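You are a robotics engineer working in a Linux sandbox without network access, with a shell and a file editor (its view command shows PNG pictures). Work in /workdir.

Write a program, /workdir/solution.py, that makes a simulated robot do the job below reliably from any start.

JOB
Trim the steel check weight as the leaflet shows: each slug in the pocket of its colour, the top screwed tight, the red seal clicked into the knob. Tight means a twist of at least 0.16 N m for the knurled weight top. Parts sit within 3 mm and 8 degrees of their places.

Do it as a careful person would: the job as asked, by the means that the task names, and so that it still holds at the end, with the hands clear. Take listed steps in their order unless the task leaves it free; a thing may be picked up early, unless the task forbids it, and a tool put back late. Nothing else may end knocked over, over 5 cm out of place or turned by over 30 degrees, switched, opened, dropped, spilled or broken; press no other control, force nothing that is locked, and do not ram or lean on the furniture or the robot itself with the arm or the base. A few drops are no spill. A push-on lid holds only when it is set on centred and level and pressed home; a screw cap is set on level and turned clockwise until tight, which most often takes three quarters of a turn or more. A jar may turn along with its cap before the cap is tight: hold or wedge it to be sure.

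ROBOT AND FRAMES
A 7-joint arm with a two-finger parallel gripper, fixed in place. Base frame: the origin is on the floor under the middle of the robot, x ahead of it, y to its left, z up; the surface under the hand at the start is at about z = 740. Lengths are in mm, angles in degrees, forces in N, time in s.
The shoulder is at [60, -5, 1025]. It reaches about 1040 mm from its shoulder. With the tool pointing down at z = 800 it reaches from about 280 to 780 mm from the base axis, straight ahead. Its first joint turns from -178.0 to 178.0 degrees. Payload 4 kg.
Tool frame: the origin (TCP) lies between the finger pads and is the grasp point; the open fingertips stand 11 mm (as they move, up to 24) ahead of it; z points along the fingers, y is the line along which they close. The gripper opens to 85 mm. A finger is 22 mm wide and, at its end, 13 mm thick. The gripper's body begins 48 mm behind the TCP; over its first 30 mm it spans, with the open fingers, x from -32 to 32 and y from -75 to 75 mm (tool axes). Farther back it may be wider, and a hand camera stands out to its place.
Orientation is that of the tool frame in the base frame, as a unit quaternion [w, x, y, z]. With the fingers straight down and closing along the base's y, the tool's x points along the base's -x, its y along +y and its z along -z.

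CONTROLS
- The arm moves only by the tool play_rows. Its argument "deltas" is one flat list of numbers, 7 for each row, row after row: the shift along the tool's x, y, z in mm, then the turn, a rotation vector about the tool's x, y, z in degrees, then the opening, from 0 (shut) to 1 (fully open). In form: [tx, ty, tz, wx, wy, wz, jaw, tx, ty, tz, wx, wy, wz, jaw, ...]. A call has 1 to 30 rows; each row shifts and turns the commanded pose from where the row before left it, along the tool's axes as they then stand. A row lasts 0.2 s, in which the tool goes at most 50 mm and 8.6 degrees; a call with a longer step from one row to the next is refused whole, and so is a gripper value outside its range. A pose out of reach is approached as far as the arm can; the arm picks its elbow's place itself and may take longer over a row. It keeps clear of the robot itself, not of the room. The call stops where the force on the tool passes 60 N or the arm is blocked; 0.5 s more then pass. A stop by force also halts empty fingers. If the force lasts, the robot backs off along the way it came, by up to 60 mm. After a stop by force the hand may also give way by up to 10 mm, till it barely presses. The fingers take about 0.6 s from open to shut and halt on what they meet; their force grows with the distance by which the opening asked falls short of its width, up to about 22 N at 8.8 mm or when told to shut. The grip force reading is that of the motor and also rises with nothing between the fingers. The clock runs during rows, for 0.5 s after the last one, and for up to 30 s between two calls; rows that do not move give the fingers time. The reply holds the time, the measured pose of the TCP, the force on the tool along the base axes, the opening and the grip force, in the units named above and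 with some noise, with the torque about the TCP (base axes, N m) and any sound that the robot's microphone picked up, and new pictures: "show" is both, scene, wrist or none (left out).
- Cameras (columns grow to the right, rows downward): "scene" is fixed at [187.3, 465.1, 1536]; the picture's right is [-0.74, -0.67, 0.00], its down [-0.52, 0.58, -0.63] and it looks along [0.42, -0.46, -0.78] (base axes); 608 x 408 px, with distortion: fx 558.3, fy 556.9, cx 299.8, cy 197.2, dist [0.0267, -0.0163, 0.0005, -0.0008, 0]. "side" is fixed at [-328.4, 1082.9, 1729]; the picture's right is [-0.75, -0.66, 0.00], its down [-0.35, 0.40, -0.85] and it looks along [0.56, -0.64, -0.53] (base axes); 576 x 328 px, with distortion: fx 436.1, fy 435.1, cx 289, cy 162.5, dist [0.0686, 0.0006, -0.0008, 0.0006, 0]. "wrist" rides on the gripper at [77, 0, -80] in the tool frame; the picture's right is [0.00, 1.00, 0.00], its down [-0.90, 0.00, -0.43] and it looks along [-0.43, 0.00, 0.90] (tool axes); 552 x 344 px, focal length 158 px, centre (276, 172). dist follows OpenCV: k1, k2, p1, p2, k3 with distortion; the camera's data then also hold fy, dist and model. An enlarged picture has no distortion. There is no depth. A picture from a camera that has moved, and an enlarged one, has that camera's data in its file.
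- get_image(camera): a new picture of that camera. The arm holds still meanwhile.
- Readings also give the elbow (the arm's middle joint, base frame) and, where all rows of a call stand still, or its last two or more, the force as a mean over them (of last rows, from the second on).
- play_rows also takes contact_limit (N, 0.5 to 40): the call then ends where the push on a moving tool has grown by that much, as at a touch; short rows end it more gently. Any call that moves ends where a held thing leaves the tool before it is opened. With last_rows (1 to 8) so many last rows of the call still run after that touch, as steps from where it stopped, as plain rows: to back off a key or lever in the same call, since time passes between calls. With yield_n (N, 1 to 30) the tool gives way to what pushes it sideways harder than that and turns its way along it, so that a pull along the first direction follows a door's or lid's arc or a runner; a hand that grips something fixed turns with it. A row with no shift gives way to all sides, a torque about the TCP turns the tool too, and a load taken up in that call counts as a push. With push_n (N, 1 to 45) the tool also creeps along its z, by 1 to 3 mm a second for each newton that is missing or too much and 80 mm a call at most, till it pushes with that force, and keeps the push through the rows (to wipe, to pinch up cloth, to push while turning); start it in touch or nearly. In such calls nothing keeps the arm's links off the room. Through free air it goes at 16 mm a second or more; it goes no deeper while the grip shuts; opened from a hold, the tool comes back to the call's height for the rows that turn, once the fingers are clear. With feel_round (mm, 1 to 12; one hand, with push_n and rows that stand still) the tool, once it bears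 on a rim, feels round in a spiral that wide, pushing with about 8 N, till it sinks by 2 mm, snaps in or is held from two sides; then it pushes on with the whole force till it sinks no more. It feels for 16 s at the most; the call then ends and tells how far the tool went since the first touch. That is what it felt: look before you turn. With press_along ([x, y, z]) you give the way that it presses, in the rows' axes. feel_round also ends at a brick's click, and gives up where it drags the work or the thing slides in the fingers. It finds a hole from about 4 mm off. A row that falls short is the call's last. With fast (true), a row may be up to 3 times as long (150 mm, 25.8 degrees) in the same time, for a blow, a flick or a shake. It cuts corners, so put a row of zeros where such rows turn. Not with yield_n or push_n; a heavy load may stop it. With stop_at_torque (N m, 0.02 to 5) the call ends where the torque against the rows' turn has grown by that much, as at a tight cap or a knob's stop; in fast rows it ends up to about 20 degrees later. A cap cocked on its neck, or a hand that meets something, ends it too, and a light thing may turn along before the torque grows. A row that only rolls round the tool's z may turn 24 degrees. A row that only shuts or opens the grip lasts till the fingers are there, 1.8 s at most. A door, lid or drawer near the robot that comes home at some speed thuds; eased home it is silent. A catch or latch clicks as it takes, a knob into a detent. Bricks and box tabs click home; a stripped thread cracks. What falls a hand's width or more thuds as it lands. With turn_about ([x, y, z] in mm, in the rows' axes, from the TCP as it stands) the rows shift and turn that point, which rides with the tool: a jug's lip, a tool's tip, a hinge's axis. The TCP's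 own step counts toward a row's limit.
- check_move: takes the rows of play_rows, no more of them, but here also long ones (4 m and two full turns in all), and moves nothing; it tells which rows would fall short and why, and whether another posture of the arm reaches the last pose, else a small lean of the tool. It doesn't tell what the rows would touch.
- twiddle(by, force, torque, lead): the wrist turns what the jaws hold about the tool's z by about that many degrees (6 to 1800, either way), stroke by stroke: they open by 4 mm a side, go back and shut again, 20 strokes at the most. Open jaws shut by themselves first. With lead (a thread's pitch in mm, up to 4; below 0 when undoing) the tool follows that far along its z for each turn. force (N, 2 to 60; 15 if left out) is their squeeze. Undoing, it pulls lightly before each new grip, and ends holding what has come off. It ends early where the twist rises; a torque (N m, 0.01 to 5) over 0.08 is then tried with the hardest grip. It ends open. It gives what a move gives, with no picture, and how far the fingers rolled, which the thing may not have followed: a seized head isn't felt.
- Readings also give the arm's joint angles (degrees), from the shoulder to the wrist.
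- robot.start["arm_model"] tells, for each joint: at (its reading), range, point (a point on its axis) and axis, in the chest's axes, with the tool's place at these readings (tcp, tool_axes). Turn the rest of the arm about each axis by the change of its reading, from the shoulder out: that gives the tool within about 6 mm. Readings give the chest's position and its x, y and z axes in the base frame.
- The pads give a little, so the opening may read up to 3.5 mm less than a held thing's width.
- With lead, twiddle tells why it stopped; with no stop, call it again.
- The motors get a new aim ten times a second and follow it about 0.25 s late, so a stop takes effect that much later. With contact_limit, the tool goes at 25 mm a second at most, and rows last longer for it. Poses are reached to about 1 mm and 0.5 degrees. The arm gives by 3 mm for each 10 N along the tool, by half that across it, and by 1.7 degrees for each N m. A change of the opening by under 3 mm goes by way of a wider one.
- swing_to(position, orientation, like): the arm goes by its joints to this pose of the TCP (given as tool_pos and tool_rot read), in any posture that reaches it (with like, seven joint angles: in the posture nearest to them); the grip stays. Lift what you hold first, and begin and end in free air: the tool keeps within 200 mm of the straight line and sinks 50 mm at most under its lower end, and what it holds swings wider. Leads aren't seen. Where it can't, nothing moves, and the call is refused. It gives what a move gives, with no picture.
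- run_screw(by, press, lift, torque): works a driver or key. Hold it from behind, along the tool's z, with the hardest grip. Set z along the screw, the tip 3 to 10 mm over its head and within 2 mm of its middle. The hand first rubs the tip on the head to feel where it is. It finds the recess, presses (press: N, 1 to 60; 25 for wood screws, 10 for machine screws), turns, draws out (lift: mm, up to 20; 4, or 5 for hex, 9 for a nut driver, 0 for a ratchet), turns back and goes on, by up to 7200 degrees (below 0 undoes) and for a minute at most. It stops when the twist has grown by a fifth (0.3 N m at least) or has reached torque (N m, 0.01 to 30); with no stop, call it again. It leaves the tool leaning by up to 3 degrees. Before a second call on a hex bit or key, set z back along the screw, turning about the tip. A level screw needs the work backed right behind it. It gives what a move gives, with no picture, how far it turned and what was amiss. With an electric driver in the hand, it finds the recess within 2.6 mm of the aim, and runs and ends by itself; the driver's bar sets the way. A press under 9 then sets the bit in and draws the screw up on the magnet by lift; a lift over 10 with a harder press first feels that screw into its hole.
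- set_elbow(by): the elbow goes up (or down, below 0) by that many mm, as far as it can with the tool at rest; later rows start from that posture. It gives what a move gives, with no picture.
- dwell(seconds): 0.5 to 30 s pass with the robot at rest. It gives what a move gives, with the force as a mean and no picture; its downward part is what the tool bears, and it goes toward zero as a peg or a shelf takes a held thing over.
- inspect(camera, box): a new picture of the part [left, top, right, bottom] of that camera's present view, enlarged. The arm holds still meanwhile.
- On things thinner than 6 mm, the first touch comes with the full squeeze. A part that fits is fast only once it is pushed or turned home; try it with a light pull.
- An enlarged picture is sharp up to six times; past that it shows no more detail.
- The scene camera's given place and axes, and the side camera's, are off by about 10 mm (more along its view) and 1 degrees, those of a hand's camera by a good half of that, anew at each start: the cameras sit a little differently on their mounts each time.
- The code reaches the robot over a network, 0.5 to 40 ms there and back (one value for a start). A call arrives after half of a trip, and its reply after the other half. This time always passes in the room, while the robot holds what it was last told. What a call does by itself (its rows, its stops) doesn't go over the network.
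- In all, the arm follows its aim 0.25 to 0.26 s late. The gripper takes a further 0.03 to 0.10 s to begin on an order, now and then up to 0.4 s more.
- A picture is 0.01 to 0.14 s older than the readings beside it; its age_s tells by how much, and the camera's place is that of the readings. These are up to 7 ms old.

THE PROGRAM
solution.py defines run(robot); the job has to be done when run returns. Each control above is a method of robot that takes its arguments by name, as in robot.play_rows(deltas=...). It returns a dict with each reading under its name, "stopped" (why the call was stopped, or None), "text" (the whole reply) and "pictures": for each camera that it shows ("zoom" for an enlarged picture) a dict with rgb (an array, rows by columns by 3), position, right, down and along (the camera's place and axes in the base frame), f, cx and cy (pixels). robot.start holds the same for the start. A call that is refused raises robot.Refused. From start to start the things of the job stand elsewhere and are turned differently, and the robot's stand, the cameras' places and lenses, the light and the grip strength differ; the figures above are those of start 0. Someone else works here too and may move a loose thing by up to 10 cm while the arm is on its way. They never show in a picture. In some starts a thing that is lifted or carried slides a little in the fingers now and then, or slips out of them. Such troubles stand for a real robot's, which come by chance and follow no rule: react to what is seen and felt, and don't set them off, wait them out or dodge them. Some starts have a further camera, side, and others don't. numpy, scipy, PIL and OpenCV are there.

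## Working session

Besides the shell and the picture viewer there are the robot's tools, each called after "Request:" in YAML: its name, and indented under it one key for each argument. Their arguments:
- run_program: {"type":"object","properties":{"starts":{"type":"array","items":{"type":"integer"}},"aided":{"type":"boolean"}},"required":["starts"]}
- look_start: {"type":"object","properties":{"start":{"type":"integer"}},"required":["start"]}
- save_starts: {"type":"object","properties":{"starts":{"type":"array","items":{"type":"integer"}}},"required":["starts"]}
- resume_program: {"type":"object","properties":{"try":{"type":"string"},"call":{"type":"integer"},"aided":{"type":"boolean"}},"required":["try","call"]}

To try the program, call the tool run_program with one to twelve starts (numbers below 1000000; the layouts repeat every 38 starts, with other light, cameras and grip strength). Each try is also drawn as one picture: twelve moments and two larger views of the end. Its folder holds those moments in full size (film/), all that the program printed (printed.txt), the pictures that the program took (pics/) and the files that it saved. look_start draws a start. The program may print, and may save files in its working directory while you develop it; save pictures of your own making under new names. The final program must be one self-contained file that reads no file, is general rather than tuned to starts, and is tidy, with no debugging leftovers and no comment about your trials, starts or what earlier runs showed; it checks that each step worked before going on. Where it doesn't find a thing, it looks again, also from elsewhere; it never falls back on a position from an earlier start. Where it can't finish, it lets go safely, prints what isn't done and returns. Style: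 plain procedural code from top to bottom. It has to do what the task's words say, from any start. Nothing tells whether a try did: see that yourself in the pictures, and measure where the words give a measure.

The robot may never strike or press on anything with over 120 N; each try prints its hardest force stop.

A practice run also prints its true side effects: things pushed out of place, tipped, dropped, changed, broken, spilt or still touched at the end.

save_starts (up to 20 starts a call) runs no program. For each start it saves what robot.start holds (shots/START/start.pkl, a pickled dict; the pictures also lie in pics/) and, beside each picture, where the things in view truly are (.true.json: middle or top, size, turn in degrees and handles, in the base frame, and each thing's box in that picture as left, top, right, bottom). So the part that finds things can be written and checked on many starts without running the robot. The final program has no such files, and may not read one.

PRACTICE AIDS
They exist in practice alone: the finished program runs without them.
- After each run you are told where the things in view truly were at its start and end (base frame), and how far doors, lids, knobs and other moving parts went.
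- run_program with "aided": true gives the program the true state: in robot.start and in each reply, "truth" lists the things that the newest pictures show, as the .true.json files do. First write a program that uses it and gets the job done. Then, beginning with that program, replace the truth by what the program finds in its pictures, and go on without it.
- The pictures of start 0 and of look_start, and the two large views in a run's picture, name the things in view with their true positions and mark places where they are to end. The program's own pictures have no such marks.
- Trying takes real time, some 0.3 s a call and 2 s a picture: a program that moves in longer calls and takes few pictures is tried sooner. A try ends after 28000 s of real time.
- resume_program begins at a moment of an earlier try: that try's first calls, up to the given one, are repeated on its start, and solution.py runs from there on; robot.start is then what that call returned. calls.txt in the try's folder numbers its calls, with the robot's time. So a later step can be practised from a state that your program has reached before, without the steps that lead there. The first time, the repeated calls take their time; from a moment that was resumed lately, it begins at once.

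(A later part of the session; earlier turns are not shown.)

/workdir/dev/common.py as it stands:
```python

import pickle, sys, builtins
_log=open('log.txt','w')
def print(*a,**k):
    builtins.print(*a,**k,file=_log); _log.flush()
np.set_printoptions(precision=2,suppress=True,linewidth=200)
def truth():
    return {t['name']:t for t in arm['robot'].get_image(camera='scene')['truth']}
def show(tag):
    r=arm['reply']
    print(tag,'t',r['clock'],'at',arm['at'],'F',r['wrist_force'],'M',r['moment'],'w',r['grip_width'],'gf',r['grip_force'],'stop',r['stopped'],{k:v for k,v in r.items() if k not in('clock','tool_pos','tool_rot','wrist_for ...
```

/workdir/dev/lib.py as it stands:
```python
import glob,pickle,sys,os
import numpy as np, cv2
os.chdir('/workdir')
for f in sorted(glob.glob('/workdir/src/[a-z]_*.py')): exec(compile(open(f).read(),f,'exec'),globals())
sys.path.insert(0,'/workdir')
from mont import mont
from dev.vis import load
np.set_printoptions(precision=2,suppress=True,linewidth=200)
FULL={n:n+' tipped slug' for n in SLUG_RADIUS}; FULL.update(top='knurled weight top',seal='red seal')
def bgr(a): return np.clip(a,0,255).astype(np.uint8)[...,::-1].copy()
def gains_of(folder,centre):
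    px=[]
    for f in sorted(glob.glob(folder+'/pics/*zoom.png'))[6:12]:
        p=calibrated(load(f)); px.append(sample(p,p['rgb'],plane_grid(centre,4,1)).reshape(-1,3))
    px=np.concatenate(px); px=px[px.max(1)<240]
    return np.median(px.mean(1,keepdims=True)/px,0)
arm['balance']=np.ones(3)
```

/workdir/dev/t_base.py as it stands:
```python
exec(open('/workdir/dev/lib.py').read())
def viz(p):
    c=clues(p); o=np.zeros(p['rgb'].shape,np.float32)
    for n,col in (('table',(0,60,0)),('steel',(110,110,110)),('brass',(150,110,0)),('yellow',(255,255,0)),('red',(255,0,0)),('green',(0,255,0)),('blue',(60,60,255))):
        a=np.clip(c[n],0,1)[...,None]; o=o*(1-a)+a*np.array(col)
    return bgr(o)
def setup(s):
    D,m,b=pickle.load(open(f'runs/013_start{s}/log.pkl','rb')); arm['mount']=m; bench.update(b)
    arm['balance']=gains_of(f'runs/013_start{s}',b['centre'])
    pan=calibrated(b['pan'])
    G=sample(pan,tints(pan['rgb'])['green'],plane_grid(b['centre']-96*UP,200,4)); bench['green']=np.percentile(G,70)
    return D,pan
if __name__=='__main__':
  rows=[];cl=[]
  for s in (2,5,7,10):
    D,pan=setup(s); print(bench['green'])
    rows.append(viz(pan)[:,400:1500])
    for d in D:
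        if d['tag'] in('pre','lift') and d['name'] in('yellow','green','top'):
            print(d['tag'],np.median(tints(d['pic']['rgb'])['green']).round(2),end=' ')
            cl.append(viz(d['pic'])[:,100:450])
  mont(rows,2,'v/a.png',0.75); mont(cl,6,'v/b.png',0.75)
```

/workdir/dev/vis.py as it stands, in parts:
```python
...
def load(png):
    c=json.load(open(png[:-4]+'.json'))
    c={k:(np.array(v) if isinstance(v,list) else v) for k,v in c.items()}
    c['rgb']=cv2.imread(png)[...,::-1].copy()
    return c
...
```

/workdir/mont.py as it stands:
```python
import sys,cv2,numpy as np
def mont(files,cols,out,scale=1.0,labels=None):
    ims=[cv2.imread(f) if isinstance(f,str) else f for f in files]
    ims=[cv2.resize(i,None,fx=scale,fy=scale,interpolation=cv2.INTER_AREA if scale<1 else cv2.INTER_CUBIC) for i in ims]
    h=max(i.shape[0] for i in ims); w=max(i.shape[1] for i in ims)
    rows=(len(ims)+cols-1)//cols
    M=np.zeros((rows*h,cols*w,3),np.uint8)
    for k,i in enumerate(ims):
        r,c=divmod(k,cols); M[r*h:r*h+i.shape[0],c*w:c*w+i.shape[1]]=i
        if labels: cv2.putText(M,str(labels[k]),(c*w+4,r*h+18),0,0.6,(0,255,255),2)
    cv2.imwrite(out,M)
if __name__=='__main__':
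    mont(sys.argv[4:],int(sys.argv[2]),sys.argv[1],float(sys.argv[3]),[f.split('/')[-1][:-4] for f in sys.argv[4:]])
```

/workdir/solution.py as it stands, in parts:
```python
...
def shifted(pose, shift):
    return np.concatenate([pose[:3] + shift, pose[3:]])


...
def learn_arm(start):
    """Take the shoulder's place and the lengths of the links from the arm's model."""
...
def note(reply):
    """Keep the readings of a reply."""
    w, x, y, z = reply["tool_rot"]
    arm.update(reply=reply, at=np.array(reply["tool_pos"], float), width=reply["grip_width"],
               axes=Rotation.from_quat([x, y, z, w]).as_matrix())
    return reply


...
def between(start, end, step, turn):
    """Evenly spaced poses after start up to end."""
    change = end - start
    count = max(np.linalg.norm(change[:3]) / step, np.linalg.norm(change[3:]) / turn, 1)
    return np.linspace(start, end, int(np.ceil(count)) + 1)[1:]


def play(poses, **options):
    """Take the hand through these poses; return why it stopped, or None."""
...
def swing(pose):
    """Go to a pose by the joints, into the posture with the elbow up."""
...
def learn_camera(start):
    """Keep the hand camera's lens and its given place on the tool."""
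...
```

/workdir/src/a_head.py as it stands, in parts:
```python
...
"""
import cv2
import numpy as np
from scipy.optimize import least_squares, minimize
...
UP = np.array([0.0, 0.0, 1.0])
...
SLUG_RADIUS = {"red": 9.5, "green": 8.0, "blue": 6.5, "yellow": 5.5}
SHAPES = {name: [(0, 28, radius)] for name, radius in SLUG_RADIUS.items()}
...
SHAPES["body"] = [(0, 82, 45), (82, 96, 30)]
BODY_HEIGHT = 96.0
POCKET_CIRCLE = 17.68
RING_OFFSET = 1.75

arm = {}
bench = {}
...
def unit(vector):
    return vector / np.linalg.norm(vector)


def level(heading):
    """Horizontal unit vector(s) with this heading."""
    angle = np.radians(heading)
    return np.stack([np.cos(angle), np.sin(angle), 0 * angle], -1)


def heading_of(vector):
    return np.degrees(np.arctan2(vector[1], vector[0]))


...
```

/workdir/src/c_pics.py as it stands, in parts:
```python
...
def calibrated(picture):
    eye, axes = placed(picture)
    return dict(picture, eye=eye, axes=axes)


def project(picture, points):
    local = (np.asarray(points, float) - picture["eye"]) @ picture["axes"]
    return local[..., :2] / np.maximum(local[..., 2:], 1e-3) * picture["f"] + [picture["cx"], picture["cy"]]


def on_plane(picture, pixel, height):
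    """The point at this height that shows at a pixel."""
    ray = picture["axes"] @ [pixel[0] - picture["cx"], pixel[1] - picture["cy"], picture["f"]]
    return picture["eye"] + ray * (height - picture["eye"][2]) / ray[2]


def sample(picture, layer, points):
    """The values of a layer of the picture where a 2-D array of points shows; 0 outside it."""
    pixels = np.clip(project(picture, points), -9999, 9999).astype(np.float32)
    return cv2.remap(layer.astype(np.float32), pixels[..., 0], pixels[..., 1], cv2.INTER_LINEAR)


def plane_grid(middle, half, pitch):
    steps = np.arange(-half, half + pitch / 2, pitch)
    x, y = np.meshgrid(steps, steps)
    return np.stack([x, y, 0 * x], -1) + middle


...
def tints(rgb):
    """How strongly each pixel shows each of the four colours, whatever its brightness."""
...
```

View /workdir/v/a.png

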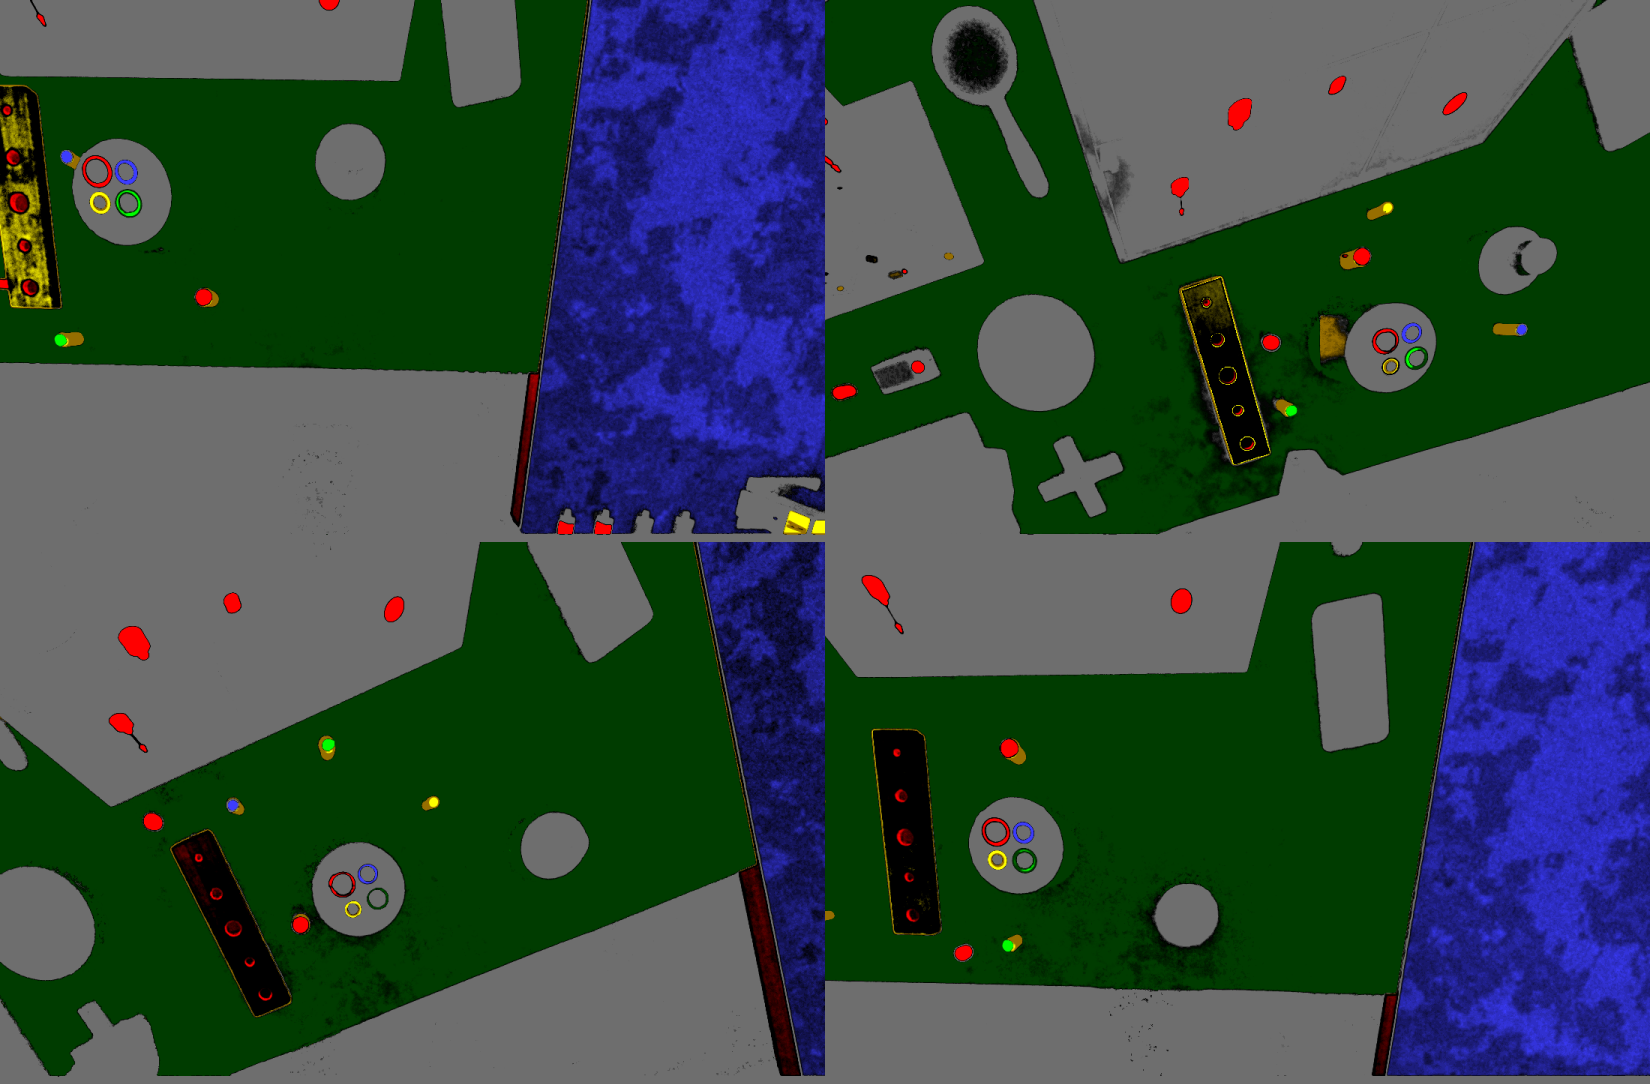

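View /workdir/v/b.png

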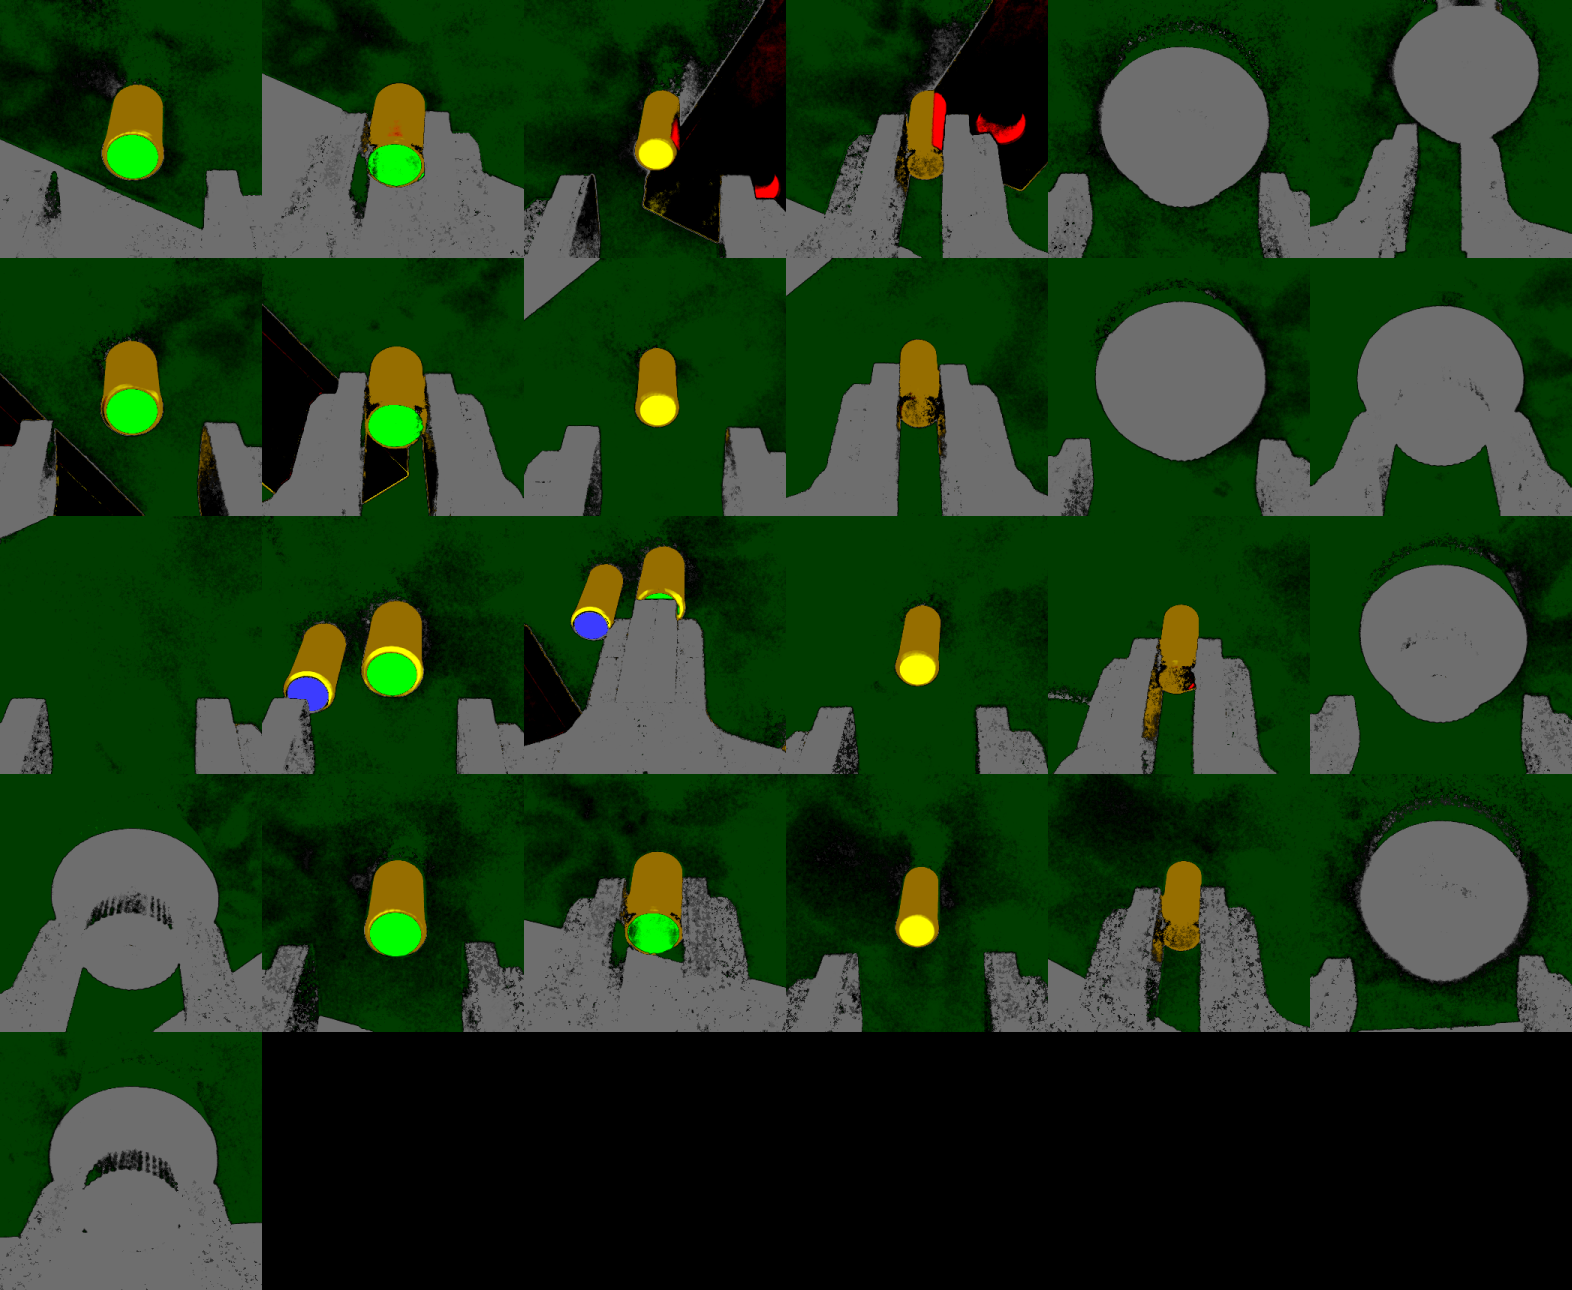

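```bash
cd /workdir; cat > src/e_parts.py <<'EOF'
# ---------------------------------------------------------------- finding the loose parts

def length_of(name):
    return SHAPES[name][-1][1]


def middle_of(part):
    return part["foot"] + part["axis"] * length_of(part["name"]) / 2


def upright(name, foot):
    return {"name": name, "foot": np.array(foot, float), "axis": UP}


def resting(name, place, floor, tilt, heading):
    """A part that stands (tilt 0), lies (90) or stands on its head (180) over a place."""
    axis = UP * np.cos(np.radians(tilt)) + level(heading) * np.sin(np.radians(tilt))
    height = max(radius for _, _, radius in SHAPES[name]) if tilt == 90 else length_of(name) / 2
    return {"name": name, "foot": [*place[:2], floor + height] - axis * length_of(name) / 2, "axis": axis}


def basis(part):
    """Two directions across a part and its axis, as rows."""
    across = unit(np.cross(part["axis"], [0.6, 0.1, 0.79]))
    return np.array([across, np.cross(part["axis"], across), part["axis"]])


def rim(height, radius):
    return CIRCLE * radius + UP * height


def outlines(part, grow=0.0):
    """For each cylinder of a part, the points that span it. Its lowest "hidden" mm are left out."""
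    axes, hidden = basis(part), part.get("hidden", 0)
    if part["name"] == "top" and part["axis"][2] > 0.9 and not grow:
        hidden = 28  # the wall of the skirt mirrors the table
    clouds = []
    for start, end, radius in SHAPES[part["name"]]:
        start, end, radius = max(start, hidden) - grow, end + grow, radius + grow
        rims = [rim(start, radius - 1), rim(start + 1, radius), rim(end - 1, radius), rim(end, radius - 1)]
        clouds.append(part["foot"] + np.concatenate(rims) @ axes)
    return clouds


def cover(picture, clouds):
    """The window of the picture where these convex bodies show, and how much of each pixel they cover."""
    pixels = [np.clip(project(picture, cloud), -9999, 9999) for cloud in clouds]
    size = np.array(picture["rgb"].shape[1::-1])
    low = np.clip(np.concatenate(pixels).min(0).astype(int) - 2, 0, size - 1)
    high = np.clip(np.concatenate(pixels).max(0).astype(int) + 3, low + 1, size)
    mask = np.zeros((high - low)[::-1], np.uint8)
    for points in pixels:
        cv2.fillConvexPoly(mask, cv2.convexHull(np.int32((points - low) * 16)), 255, cv2.LINE_AA, 4)
    return np.s_[low[1]:high[1], low[0]:high[0]], mask / np.float32(255)


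def total(picture, layer, clouds):
    """The sum of a layer over what these bodies cover, and the area of that."""
    window, mask = cover(picture, clouds)
    return float((mask * layer[window]).sum()), float(mask.sum())


def with_clues(picture, known=()):
    """Add layers that tell, from -1 to 1, how much each pixel looks like each material.

    What the known things cover is no evidence for a part."""
    tint = tints(cv2.GaussianBlur(picture["rgb"], (0, 0), 0.8))
    orange = np.where(picture["rgb"][..., 0] > 245, np.maximum(tint["orange"], 0.2), tint["orange"])
    unlike_wood = np.maximum(tint["yellow"] - 1.4 * orange - 0.03, tint["yellow"] + tint["orange"] - 0.62)
    brass = np.minimum(tint["yellow"] - 0.13, unlike_wood) / 0.06
    table = (tint["green"] - 0.45 * bench["green"]) / (0.3 * bench["green"])
    layers = {"brass": brass, "table": table, "blue": (tint["blue"] - 0.14) / 0.06,
              "red": np.minimum(tint["red"] - 0.24, 0.16 - tint["yellow"]) / 0.06,
              "green": np.minimum((tint["green"] - bench["green"] - 0.05) / 0.05, -brass),
              "steel": np.minimum(-table, (0.14 - np.max([tint[name] for name in SLUG_RADIUS], 0)) / 0.04)}
    layers = {name: np.clip(layer, -1, 1).astype(np.float32) for name, layer in layers.items()}
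    lit = np.clip((tint["light"] / np.median(tint["light"]) - 0.9) / 0.3, -1, 1)
    layers["yellow"] = layers["brass"] + 0.4 * lit * (layers["brass"] > 0)
    layers["colour"] = np.max([layers[name] for name in ("brass", "red", "green", "blue")], 0)
    for clouds in known:
        window, mask = cover(picture, clouds)
        for name in layers.keys() - {"table"}:
            layers[name][window] = np.minimum(layers[name][window], 1 - mask)
    return dict(picture, **layers)


def agreement(picture, part):
    """The evidence in the picture for a part in this pose, and the area that it covers."""
    name = part["name"]
    skin = picture[{"top": "steel", "seal": "red"}.get(name, "brass")]
    evidence, area = total(picture, skin, outlines(part))
    if name in SLUG_RADIUS and (picture["eye"] - part["foot"]) @ part["axis"] > length_of(name):
        disc = part["foot"] + rim(length_of(name), SLUG_RADIUS[name] - 1.2) @ basis(part)
        window, mask = cover(picture, [disc])
        evidence += float((mask * (picture[name][window] - skin[window])).sum())
    return evidence, area


def likeness(picture, part):
    """About 1 where the part fills its outline, with bare table round it."""
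    evidence, area = agreement(picture, part)
    window, wide = cover(picture, outlines(part, 4.0))
    own = np.zeros(picture["table"].shape, np.float32)
    inner, mask = cover(picture, outlines(part, 0.3))
    own[inner] = mask
    border = np.maximum(wide - own[window], 0)
    more = np.maximum(picture["steel" if part["name"] == "top" else "colour"][window], 0)
    bare = np.maximum(picture["table"][window], 0)
    return evidence / (area + 20) - float((border * (more + 0.25 * (1 - bare))).sum() / (border.sum() + 1))


def best_fit(picture, make, steps):
    """Vary the numbers that make() turns into a part, from zero on, till it agrees best with the picture."""
    simplex = np.vstack([np.zeros(len(steps)), np.diag(steps)])
    fit = minimize(lambda values: -agreement(picture, make(values))[0], simplex[0], method="Nelder-Mead",
                   options={"initial_simplex": simplex, "xatol": 0.08, "fatol": np.inf, "maxfev": 200})
    return make(fit.x)


def fit_resting(picture, name, pixel, floor, tilt, heading):
    """The best pose of a part that rests in this way near where a pixel looks."""
    place = on_plane(picture, pixel, middle_of(resting(name, [0, 0], floor, tilt, heading))[2])[:2]
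    if tilt == 90:
        return best_fit(picture, lambda v: resting(name, place + v[:2], floor, 90, heading + 4 * v[2]), [4, 4, 4])
    return best_fit(picture, lambda v: resting(name, place + v, floor, tilt, 0), [4, 4])


def floors_behind(picture, pixel):
    """The heights of the surfaces on which a part that shows at this pixel may rest."""
    floors = [bench["table"]]
    for name in ("body", "top"):
        if name in bench["fitted"]:
            foot = bench["parts"][name]["foot"]
            floors += [foot[2] + end for _, end, radius in SHAPES[name]
                       if np.linalg.norm((on_plane(picture, pixel, foot[2] + end + 7) - foot)[:2]) < radius + 2]
    around = on_plane(picture, pixel, bench["table"] + RACK_HEIGHT) + 19 * CIRCLE[None]
    wooden = sample(picture, np.maximum(np.maximum(picture["table"], picture["steel"]), picture["colour"]), around) < 0
    return floors + [bench["table"] + RACK_HEIGHT] * int(wooden.mean() > 0.5)


def blobs(picture, layer, middle, half, size, count):
    """The pixels of the most marked patches of about this size in a layer, within half of a point."""
    pitch = size / 5
    grid = plane_grid(middle, half, pitch)
    marked = np.maximum(sample(picture, layer, grid), 0)
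    response = cv2.GaussianBlur(marked, (0, 0), 4) - cv2.GaussianBlur(marked, (0, 0), 12)
    peaks = (response == cv2.dilate(response, np.ones((11, 11)))) & (response > 0.2)
    peaks &= np.linalg.norm(grid - middle, axis=-1) < half
    return project(picture, grid[peaks][np.argsort(-response[peaks])[:count]])


def candidates(picture, names, middle, half):
    """Poses of these parts that the picture may show within half of a point, as (likeness, part)."""
    small, big = [name for name in names if name != "top"], [name for name in names if name == "top"]
    seeds = [(small, pixel) for pixel in blobs(picture, picture["colour"], middle, half, 6, 16) if small]
    seeds += [(big, pixel) for pixel in blobs(picture, picture["steel"], middle, half, 22, 6) if big]
    found = []
    for group, pixel in seeds:
        for floor in floors_behind(picture, pixel):
            for name in group:
                place = on_plane(picture, pixel, floor + SHAPES[name][-1][2])
                across = max(range(0, 360, 30), key=lambda heading: agreement(
                    picture, resting(name, place, floor, 90, heading))[0])
                for tilt, heading in ((0, 0), (90, across), (90, across + 180), (180, 0)):
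                    part = fit_resting(picture, name, pixel, floor, tilt, heading)
                    unusual = 0.04 * tilt / 90 + 0.04 * (floor != bench["table"])
                    found.append((likeness(picture, part) - unusual, dict(part, floor=floor)))
    return sorted(found, key=lambda entry: -entry[0])


def recognise(picture, names, middle, half, least):
    """Give each part the patch that is most like it, and each patch to one part at the most."""
    parts = {}
    for score, part in candidates(picture, names, middle, half):
        size = total(picture, picture["table"], outlines(part))[1]
        shared = [size + total(picture, picture["table"], outlines(other))[1]
                  - total(picture, picture["table"], outlines(part) + outlines(other))[1] for other in parts.values()]
        mistaken = any(name == part["name"] and np.linalg.norm(middle_of(part) - place) < 12
                       for name, place in bench["mistaken"])
        if score > least and part["name"] not in parts and max(shared, default=0) < 0.3 * size and not mistaken:
            parts[part["name"]] = dict(part, likeness=score)
    return parts
EOF
python3 - <<'EOF'
s=open('src/a_head.py').read()
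s=s.replace('''BODY_HEIGHT = 96.0
''','''BODY_HEIGHT = 96.0
RACK_HEIGHT = 15.0
CIRCLE = np.array([[np.cos(angle), np.sin(angle), 0.0] for angle in np.arange(24) * np.pi / 12])
''')
open('src/a_head.py','w').write(s)
EOF
cat > t.py <<'EOF'
exec(open('/workdir/dev/lib.py').read())
import time
def setup(s):
    D,m,b=pickle.load(open(f'runs/013_start{s}/log.pkl','rb')); arm['mount']=m; bench.update(b)
    arm['balance']=gains_of(f'runs/013_start{s}',b['centre'])
    pan=calibrated(b['pan'])
    G=sample(pan,tints(pan['rgb'])['green'],plane_grid(b['centre']-96*UP,200,4)); bench['green']=np.percentile(G,70)
    bench.update(parts={'body':upright('body',b['centre']-96*UP)},fitted=['body'],mistaken=[])
    return D,pan
def truth0(s):
    T={}
    for f in glob.glob(f'shots/{s%38}/pics/*.true.json'):
        import json
        T.update({t['name']:t for t in json.load(open(f))['things']})
    return T
if __name__=='__main__':
  for s in (1,2,4,5,7,10,11,12):
    D,pan=setup(s); t0=time.time()
    p=with_clues(pan)
    R=recognise(p,list(FULL),bench['centre']-80*UP,430,0.0); T=truth0(s)
    print('==',s,round(time.time()-t0,1),'s')
    for n in FULL:
        t=T.get(FULL[n])
        if n in R: print('  ',n,round(R[n]['likeness'],2),R[n]['axis'][2].round(),(middle_of(R[n])-t['centre']) if t else None)
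        else: print('  ',n,'MISSING')
EOF
cp t.py dev/t_base.py; python3 t.py
```

```text
== 1 20.3 s
   red 0.53 1.0 [ 4.18 -0.28  0.05]
   green 0.65 1.0 [4.05 0.56 0.05]
   blue 0.6 1.0 [3.22 3.52 0.05]
   yellow 0.87 1.0 [ 2.36 -0.92  0.05]
   top 0.91 1.0 [7.1  3.35 0.05]
   seal 0.81 1.0 [ 6.04 -0.27  0.55]
== 2 12.8 s
   red 0.57 1.0 [-0.88  1.16 -0.46]
   green 0.75 1.0 [-3.83  1.73 -0.46]
   blue MISSING
   yellow 0.34 1.0 [-4.16  2.29 -0.46]
   top 0.96 1.0 [-0.91  1.72 -0.46]
   seal 0.87 1.0 [-4.77  2.46  0.04]
== 4 22.9 s
   red 0.72 1.0 [-2.24  0.63  0.19]
   green 0.77 1.0 [-0.96  2.98  0.19]
   blue 0.52 1.0 [-1.12  1.09  0.19]
   yellow 0.87 1.0 [-1.09  0.7   0.19]
   top 0.93 1.0 [-0.37 -1.45  0.19]
   seal 0.79 1.0 [0.01 0.16 0.69]
== 5 17.9 s
   red 0.63 1.0 [ 1.91  4.23 -0.32]
   green 0.55 1.0 [ 4.84  0.84 -0.32]
   blue 0.71 1.0 [ 5.6   7.65 -0.32]
   yellow 0.95 1.0 [ 1.02  6.09 -0.32]
   top 0.87 1.0 [ 3.14  7.82 -0.32]
   seal 0.73 1.0 [2.02 2.51 0.18]
== 7 14.1 s
   red 0.35 1.0 [ 0.21  1.43 -0.05]
   green 0.55 1.0 [ 0.24 -0.14 -0.05]
   blue 0.4 1.0 [ 0.01 -0.06 -0.05]
   yellow 0.96 1.0 [-0.81 -0.13 -0.05]
   top 0.92 1.0 [-3.13  2.33 -0.05]
   seal 0.84 1.0 [ 1.3  -0.42  0.45]
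== 10 14.9 s
   red 0.57 1.0 [-5.65  4.05  0.09]
   green 0.6 1.0 [-6.39 -4.97  0.09]
   blue 0.68 1.0 [-16.86  -2.58   0.09]
   yellow 0.86 1.0 [-15.31  -7.03   0.09]
   top 0.82 1.0 [ 3.61 -3.54  0.09]
   seal 0.79 1.0 [-7.78 -7.01  0.59]
== 11 18.8 s
   red 0.57 1.0 [ 1.52  2.98 -0.03]
   green 0.64 1.0 [ 1.52  2.68 -0.03]
   blue 0.47 1.0 [-1.87  0.17 -0.03]
   yellow 0.96 1.0 [-3.05  1.92 -0.03]
   top 0.87 1.0 [-5.44  4.34 -0.03]
   seal 0.84 1.0 [-1.43 -0.42  0.47]
== 12 20.9 s
   red 0.38 1.0 [ 0.68  0.59 -0.  ]
   green 0.63 1.0 [ 1.47  0.18 -0.  ]
   blue 0.41 1.0 [ 0.26  0.8  -0.  ]
   yellow 0.96 1.0 [ 0.1   0.35 -0.  ]
   top 0.88 1.0 [-1.23  1.9  -0.  ]
   seal 0.84 1.0 [-0.51  0.68  0.5 ]
```

```bash
cd /workdir; python3 - <<'EOF'
s=open('src/e_parts.py').read()
a=s.index('def basis(part)'); b=s.index('def cover(')
s=s[:a]+'''def basis(part):
    """Two directions across a part and its axis, as rows."""
    x, y, z = part["axis"]
    side = np.arctan2(y, x)
    return np.array([[z * np.cos(side), z * np.sin(side), -np.hypot(x, y)], [-np.sin(side), np.cos(side), 0], [x, y, z]])


@lru_cache(maxsize=None)
def rims(name, hidden, grow):
    """For each cylinder of a part, four circles that span it, in the part's own axes."""
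    clouds = []
    for start, end, radius in SHAPES[name]:
        start, end, radius = max(start, hidden) - grow, end + grow, radius + grow
        circles = (start, radius - 1), (start + 1, radius), (end - 1, radius), (end, radius - 1)
        clouds.append(np.concatenate([CIRCLE * across + UP * along for along, across in circles]))
    return np.array(clouds)


def outlines(part, grow=0.0):
    """The points that span each cylinder of a part, less the length that is hidden at its foot."""
    mirroring = part["name"] == "top" and part["axis"][2] > 0.9 and grow < 1  # the skirt's wall looks like the table
    return list(part["foot"] + rims(part["name"], 28 if mirroring else part.get("hidden", 0), grow) @ basis(part))


'''+s[b:]
s=s.replace('''    lit = np.clip((tint["light"] / np.median(tint["light"]) - 0.9) / 0.3, -1, 1)
    layers["yellow"] = layers["brass"] + 0.4 * lit * (layers["brass"] > 0)
    layers["colour"] = np.max([layers[name] for name in ("brass", "red", "green", "blue")], 0)
''','''    lit = np.clip((tint["light"] / np.median(tint["light"]) - 0.9) / 0.3, -1, 1)
    layers["yellow"] = np.minimum(layers["brass"], 0.5 * lit)
    for name in SLUG_RADIUS:
        layers[name, "skin"] = cv2.morphologyEx(np.maximum(layers["brass"], layers[name]), cv2.MORPH_CLOSE, np.ones((3, 3)))
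    layers["seal", "skin"], layers["top", "skin"] = layers["red"], layers["steel"]
    layers["colour"] = np.max([layers[name, "skin"] for name in SLUG_RADIUS], 0)
''')
s=s.replace('''    return dict(picture, **layers)
''','''    return {**picture, **layers}
''')
a=s.index('    name = part["name"]\n    skin'); b=s.index('def likeness')
s=s[:a]+'''    name = part["name"]
    evidence, area = total(picture, picture[name, "skin"], outlines(part))
    if name in SLUG_RADIUS and (picture["eye"] - part["foot"]) @ part["axis"] > length_of(name):
        paint = part["foot"] + (CIRCLE * (SLUG_RADIUS[name] - 1.2) + UP * length_of(name)) @ basis(part)
        evidence += 0.5 * total(picture, picture[name], [paint])[0]
    return evidence, area


'''+s[b:]
a=s.index('def best_fit'); b=s.index('def floors_behind')
s=s[:a]+'''def best_fit(picture, make, steps, tolerance):
    """Vary the numbers that make() turns into a part, from zero on, till it agrees best with the picture."""
    simplex = np.vstack([np.zeros(len(steps)), np.diag(steps)])
    fit = minimize(lambda values: -agreement(picture, make(values))[0], simplex[0], method="Nelder-Mead",
                   options={"initial_simplex": simplex, "xatol": tolerance, "fatol": np.inf, "maxfev": 200})
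    return make(fit.x)


def refit(picture, part, step, tolerance):
    """Shift a resting part, and turn it if it lies, to where the picture shows it."""
    place, heading = middle_of(part)[:2], heading_of(part["axis"])
    tilt = 90 - 90 * round(part["axis"][2])
    return best_fit(picture, lambda v: resting(part["name"], place + v[:2], part["floor"], tilt, heading + 4 * v[2:].sum()),
                    [step] * (3 if tilt == 90 else 2), tolerance)


'''+s[b:]
s=s.replace('''    return {"name": name, "foot": [*place[:2], floor + height] - axis * length_of(name) / 2, "axis": axis}''','''    return {"name": name, "foot": [*place[:2], floor + height] - axis * length_of(name) / 2, "axis": axis, "floor": floor}''')
a=s.index('    found = []\n    for group'); b=s.index('def recognise')
s=s[:a]+'''    found = []
    for group, pixel in seeds:
        for name, floor in product(group, floors_behind(picture, pixel)):
            place = on_plane(picture, pixel, floor + SHAPES[name][-1][2])
            lying = max((resting(name, place, floor, 90, heading) for heading in range(0, 360, 30)),
                        key=lambda part: agreement(picture, part)[0])
            place = on_plane(picture, pixel, floor + length_of(name) / 2)
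            for tilt, guess in ((0, resting(name, place, floor, 0, 0)), (90, lying)):
                part = refit(picture, guess, 4.0, 0.8)
                for flip in (0, 180) if likeness(picture, part) > 0.15 else ():
                    heading = heading_of(part["axis"]) + flip
                    guess = resting(name, middle_of(part), floor, tilt or flip, heading)
                    fitted = refit(picture, guess, 1.0, 0.08)
                    unusual = 0.04 * (tilt or flip) / 90 + 0.04 * (floor != bench["table"])
                    found.append((likeness(picture, fitted) - unusual, fitted))
    return sorted(found, key=lambda entry: -entry[0])


'''+s[b:]
open('src/e_parts.py','w').write(s)
s=open('src/a_head.py').read()
s=s.replace('''import cv2
''','''from functools import lru_cache
from itertools import product

import cv2
''')
open('src/a_head.py','w').write(s)
EOF
cat > t.py <<'EOF'
exec(open('/workdir/dev/t_base.py').read().split("if __name__")[0])
for s in (1,2,4,5,7,10,11,12):
    D,pan=setup(s); t0=time.time()
    p=with_clues(pan)
    C=candidates(p,list(FULL),bench['centre']-80*UP,430)
    candidates_=candidates; candidates=lambda *a:C
    R=recognise(p,list(FULL),bench['centre']-80*UP,430,0.0); T=truth0(s); candidates=candidates_
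    print('==',s,round(time.time()-t0,1),'s')
    for n in FULL:
        t=T.get(FULL[n])
        if n in R:
            alt=[(round(q,2),c['name'],c['axis'][2].round()) for q,c in C if np.linalg.norm(middle_of(c)-middle_of(R[n]))<20][1:2]
            oth=[round(q,2) for q,c in C if c['name']==n and all(np.linalg.norm(middle_of(c)-middle_of(r))>20 for r in R.values())][:1]
            print('  ',n,round(R[n]['likeness'],2),R[n]['axis'][2].round(),'alt',*alt[0] if alt else '','elsewhere',oth)
        else: print('  ',n,'MISSING')
EOF
python3 t.py
```

```text
== 1 6.8 s
   red 0.85 1.0 alt 0.59 red -1.0 elsewhere [np.float64(0.55)]
   green 0.94 1.0 alt 0.7 green -1.0 elsewhere []
   blue 0.85 1.0 alt 0.67 blue -1.0 elsewhere []
   yellow 0.82 1.0 alt 0.67 yellow -1.0 elsewhere []
   top 0.91 1.0 alt 0.37 top 0.0 elsewhere [np.float64(0.39)]
   seal 0.8 1.0 alt 0.73 seal -1.0 elsewhere [np.float64(0.57)]
== 2 4.5 s
   red 0.98 0.0 alt 0.64 red 1.0 elsewhere [np.float64(0.96)]
   green 0.95 1.0 alt 0.76 green -1.0 elsewhere []
   blue MISSING
   yellow 0.46 1.0 alt 0.34 yellow -1.0 elsewhere []
   top 0.96 1.0 alt 0.6 top 0.0 elsewhere [np.float64(0.42)]
   seal 0.87 1.0 alt 0.84 seal 0.0 elsewhere [np.float64(0.2)]
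== 4 7.4 s
   red 0.93 1.0 alt 0.93 red 1.0 elsewhere [np.float64(0.64)]
   green 0.97 1.0 alt 0.77 green -1.0 elsewhere []
   blue 0.74 1.0 alt 0.55 blue -1.0 elsewhere []
   yellow 0.83 1.0 alt 0.83 yellow 1.0 elsewhere []
   top 0.94 1.0 alt 0.56 top 0.0 elsewhere [np.float64(0.51)]
   seal 0.79 1.0 alt 0.7 seal -1.0 elsewhere [np.float64(0.62)]
== 5 7.0 s
   red 0.92 1.0 alt 0.92 red 1.0 elsewhere [np.float64(0.56)]
   green 0.78 1.0 alt 0.59 green -1.0 elsewhere []
   blue 0.87 1.0 alt 0.87 blue 1.0 elsewhere []
   yellow 0.93 1.0 alt 0.8 yellow -1.0 elsewhere [np.float64(-0.03)]
   top 0.87 1.0 alt 0.29 top 0.0 elsewhere [np.float64(0.41)]
   seal 0.73 1.0 alt 0.73 seal 1.0 elsewhere [np.float64(0.53)]
== 7 5.2 s
   red 0.83 1.0 alt 0.5 red -1.0 elsewhere [np.float64(0.56)]
   green 0.95 1.0 alt 0.95 green 1.0 elsewhere []
   blue 0.84 1.0 alt 0.84 blue 1.0 elsewhere []
   yellow 0.92 1.0 alt 0.76 yellow -1.0 elsewhere []
   top 0.92 1.0 alt 0.49 top 0.0 elsewhere [np.float64(0.52)]
   seal 0.83 1.0 alt 0.74 seal -1.0 elsewhere [np.float64(0.59)]
== 10 6.0 s
   red 0.89 1.0 alt 0.63 red -1.0 elsewhere []
   green 0.84 1.0 alt 0.62 green -1.0 elsewhere []
   blue 0.87 1.0 alt 0.72 blue 0.0 elsewhere []
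   yellow 0.83 1.0 alt 0.75 yellow 0.0 elsewhere []
   top 0.82 1.0 alt 0.66 top -1.0 elsewhere [np.float64(0.46)]
   seal 0.79 1.0 alt 0.79 seal 1.0 elsewhere [np.float64(0.63)]
== 11 6.2 s
   red 0.92 1.0 alt 0.65 red -1.0 elsewhere [np.float64(0.53)]
   green 0.93 1.0 alt 0.68 green -1.0 elsewhere []
   blue 0.77 1.0 alt 0.57 blue -1.0 elsewhere []
   yellow 0.93 1.0 alt 0.79 yellow -1.0 elsewhere []
   top 0.87 1.0 alt 0.31 top 0.0 elsewhere [np.float64(0.37)]
   seal 0.84 1.0 alt 0.76 seal -1.0 elsewhere [np.float64(0.57)]
== 12 8.1 s
   red 0.86 1.0 alt 0.51 red -1.0 elsewhere [np.float64(0.74)]
   green 0.93 1.0 alt 0.77 green -1.0 elsewhere [np.float64(0.31)]
   blue 0.79 1.0 alt 0.79 blue 1.0 elsewhere [np.float64(0.31)]
   yellow 0.93 1.0 alt 0.8 yellow -1.0 elsewhere [np.float64(0.3)]
   top 0.89 1.0 alt 0.28 top 0.0 elsewhere [np.float64(0.61)]
   seal 0.84 1.0 alt 0.75 seal -1.0 elsewhere [np.float64(0.62)]
```

```bash
cd /workdir; for s in 1 5 7 10; do grep -h "  pre\|  shut" runs/013_start$s/log.txt | cut -c1-100; echo; done
cat > t.py <<'EOF'
exec(open('/workdir/dev/t_base.py').read().split("if __name__")[0])
for s in (1,4,5,10,11,12):
    D,pan=setup(s)
    for d in D:
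        if d['name']=='top' and d['tag'] in('pre','above','after'):
            t=d['truth'][FULL['top']]; c=np.array(t['centre'])+28*UP; p=d['pic']
            g=np.log(cv2.GaussianBlur(p['rgb'],(0,0),0.7).mean(-1)+10)
            grid=plane_grid(c,3,0.15); res=[]
            for R in np.arange(3.8,5.8,0.2):
                sc=np.mean([np.minimum(abs(sample(p,g,grid+w*(R+.35))-sample(p,g,grid+w*(R-.35))),0.3) for w in CIRCLE],0)
                res.append(sc.max())
            print(s,d['tag'],np.array(res))
EOF
python3 t.py
```

```text
  pre red t 33.3 rel [-0.4 -0.8 58.2] tilt 0 [489.0, 151.0, 754.0] w 35.5 None None
  shut red t 38.3 rel [ 1.8  0.1 28.3] tilt 0 [490.0, 150.0, 754.0] w 18.7 None None
  pre blue t 52.0 rel [ 0.7 -0.7 59. ] tilt 0 [669.0, 212.0, 754.0] w 29.1 None None
  shut blue t 56.8 rel [ 2.7  0.3 28.6] tilt 0 [670.0, 211.0, 754.0] w 13.4 None None
  pre yellow t 71.3 rel [-0.5  1.4 61.2] tilt 0 [459.0, 214.0, 754.0] w 26.7 None None
  shut yellow t 76.2 rel [ 0.9  0.1 29.7] tilt 0 [459.0, 214.0, 754.0] w 11.0 None None
  pre top t 90.7 rel [ 0.  -0.8 66. ] tilt 0 [638.0, -15.0, 768.0] w 52.1 None None
  shut top t 95.6 rel [-0.2  0.3 36.5] tilt 0 [638.0, -16.0, 768.0] w 35.5 None None
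  pre seal t 171.7 rel [-0.3 -1.4 54.2] tilt 0 [481.0, 25.0, 748.0] w 32.3 None None
  shut seal t 176.6 rel [-1.7  0.2 25. ] tilt 1 [481.0, 22.0, 749.0] w 15.5 None None

  pre red t 33.9 rel [-0.4  0.2 57.4] tilt 0 [433.0, 529.0, 754.0] w 35.6 None None
  shut red t 38.7 rel [-0.   0.1 27.7] tilt 0 [433.0, 529.0, 754.0] w 19.0 None None
  pre green t 52.0 rel [-0.8  1.4 57.4] tilt 0 [317.0, 384.0, 754.0] w 32.0 None None
  shut green t 57.0 rel [-0.3  0.  28.5] tilt 2 [316.0, 385.0, 754.0] w 15.8 None None
  pre blue t 70.9 rel [ 0.8 -0.1 58.4] tilt 0 [592.0, 393.0, 754.0] w 28.5 None None
  shut blue t 75.7 rel [ 0.1 -0.4 27.9] tilt 0 [592.0, 393.0, 754.0] w 13.4 None None
  pre yellow t 90.1 rel [ 0.8 -1.3 58. ] tilt 0 [470.0, 569.0, 754.0] w 27.2 None None
  shut yellow t 95.1 rel [ 1.2 -0.4 28.5] tilt 0 [470.0, 569.0, 754.0] w 11.4 None None
  pre top t 110.5 rel [ 3.6  2.4 68.8] tilt 0 [590.0, 473.0, 768.0] w 52.0 None None
  shut top t 115.4 rel [ 4.7  0.1 38.5] tilt 0 [590.0, 474.0, 768.0] w 36.0 None None

  pre green t 33.9 rel [-52.2 -78.7  59.9] tilt 0 [576.0, 297.0, 754.0] w 32.3 None None
  pre green t 40.6 rel [ 0.2  0.7 59.9] tilt 0 [576.0, 297.0, 754.0] w 32.3 None None
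  shut green t 45.2 rel [-0.2 -0.2 37.8] tilt 0 [576.0, 297.0, 754.0] w 0.1 None None
  pre blue t 49.4 rel [ 0.8 -1.4 51.9] tilt 0 [560.0, 314.0, 754.0] w 29.0 None None
  shut blue t 53.8 rel [ 1.  -1.5 38.8] tilt 0 [560.0, 314.0, 754.0] w 0.1 None None
  pre yellow t 60.0 rel [ 5.  -0.9 57.8] tilt 0 [642.0, 114.0, 754.0] w 26.5 None None
  shut yellow t 65.4 rel [ 3.4 -0.  27.1] tilt 1 [642.0, 113.0, 754.0] w 11.1 None None
  pre top t 79.7 rel [-0.6 -1.6 67.6] tilt 0 [649.0, -29.0, 768.0] w 52.4 None None
  shut top t 84.7 rel [-2.3  0.4 36.8] tilt 0 [648.0, -31.0, 768.0] w 35.6 None None
  pre seal t 94.5 rel [-1.3 -0.4 55.4] tilt 0 [510.0, 397.0, 748.0] w 31.8 None None
  shut seal t 99.5 rel [-0.9  0.3 26. ] tilt 1 [510.0, 397.0, 749.0] w 15.5 None None

  pre red t 33.9 rel [-0.8  1.1 56.6] tilt 0 [688.0, 162.0, 754.0] w 35.3 None None
  shut red t 38.7 rel [-0.4  0.1 27.5] tilt 0 [688.0, 165.0, 754.0] w 18.7 None None
  pre green t 52.2 rel [-1.8  0.4 56.9] tilt 0 [474.0, 173.0, 754.0] w 32.1 None None
  shut green t 57.0 rel [-1.7  0.4 28.5] tilt 0 [474.0, 173.0, 754.0] w 15.9 None None
  pre blue t 72.0 rel [-2.5 -1.9 55. ] tilt 0 [635.0, 394.0, 754.0] w 29.5 None None
  shut blue t 76.8 rel [-2.6 -0.1 27.1] tilt 0 [634.0, 394.0, 754.0] w 13.2 None None
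  pre yellow t 92.7 rel [ 0.4 -2.2 58.1] tilt 0 [500.0, 400.0, 754.0] w 27.1 None None
  shut yellow t 97.5 rel [ 1.  -0.3 27.7] tilt 0 [500.0, 401.0, 754.0] w 11.2 None None
  pre top t 112.4 rel [ 3.2  1.  66.6] tilt 0 [514.0, -34.0, 768.0] w 51.8 None None
  shut top t 117.2 rel [ 0.   0.3 35.6] tilt 0 [514.0, -33.0, 768.0] w 35.9 None None
  pre seal t 193.0 rel [-1.2 -1.5 56.5] tilt 0 [459.0, 234.0, 748.0] w 32.0 None None
  shut seal t 197.8 rel [ 0.4 -0.9 25.7] tilt 3 [460.0, 233.0, 749.0] w 15.8 None None

1 pre [0.29 0.3  0.3  0.3  0.3  0.3  0.3  0.29 0.18 0.13]
1 above [0.27 0.29 0.29 0.3  0.3  0.3  0.3  0.3  0.18 0.14]
1 after [0.28 0.3  0.3  0.3  0.3  0.3  0.3  0.28 0.16 0.13]
4 pre [0.28 0.3  0.3  0.3  0.3  0.3  0.3  0.27 0.16 0.13]
4 above [0.27 0.29 0.3  0.3  0.3  0.3  0.3  0.28 0.16 0.13]
4 after [0.27 0.29 0.3  0.3  0.3  0.3  0.3  0.26 0.17 0.13]
5 pre [0.28 0.3  0.3  0.3  0.3  0.3  0.3  0.3  0.16 0.13]
5 above [0.28 0.29 0.29 0.29 0.3  0.3  0.3  0.29 0.18 0.17]
5 after [0.26 0.3  0.3  0.3  0.3  0.27 0.23 0.2  0.14 0.12]
10 pre [0.3  0.3  0.3  0.3  0.3  0.3  0.3  0.28 0.15 0.13]
10 above [0.28 0.29 0.29 0.3  0.3  0.3  0.3  0.29 0.17 0.13]
10 after [0.29 0.3  0.3  0.3  0.3  0.3  0.3  0.27 0.15 0.13]
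11 pre [0.3  0.3  0.3  0.3  0.3  0.3  0.3  0.29 0.15 0.13]
11 above [0.29 0.3  0.3  0.3  0.3  0.3  0.3  0.28 0.15 0.13]
11 after [0.26 0.3  0.3  0.3  0.3  0.3  0.3  0.25 0.15 0.13]
12 pre [0.29 0.3  0.3  0.3  0.3  0.3  0.3  0.29 0.16 0.13]
12 above [0.28 0.29 0.29 0.3  0.3  0.3  0.3  0.24 0.14 0.12]
12 after [0.25 0.26 0.27 0.28 0.28 0.28 0.26 0.17 0.13 0.12]
```

```bash
cd /workdir; cat > dev/m4.py <<'EOF'
def raw(pose,**o):
    L=np.linalg.norm(pose[:3]-arm['pose'][:3])
    play([*between(arm['pose'],pose,o.pop('step',30),8),pose],**o)
    print('%5.0f'%L,arm['at']-arm['pose'][:3],Rotation.from_matrix(arm['axes']@arm['aim'].T).as_rotvec(degrees=True),o)
def run(robot):
    arm.update(robot=robot,opening=85.0)
    note(robot.start); learn_arm(robot.start); learn_camera(robot.start)
    swing(np.array([520,0,1080,0,15.]))
    print(arm['at']-arm['pose'][:3],Rotation.from_matrix(arm['axes']@arm['aim'].T).as_rotvec(degrees=True))
    for P in ([450,300,950,30,0],[600,-150,950,-60,0],[450,300,950,100,20],[600,-150,950,-60,0]):
        raw(np.array(P,float))
        for d in ([0,0,-30],[1,0,0],[0,1,0],[0,0,-10]): raw(shifted(arm['pose'],d))
        for d in ([0,0,-10],[0,0,10],[0,0,-10]): raw(shifted(arm['pose'],d),contact_limit=5,step=2)
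        print()
EOF
cat src/[a-d]_*.py dev/common.py dev/m4.py > solution.py
```

```text
(no output)
```

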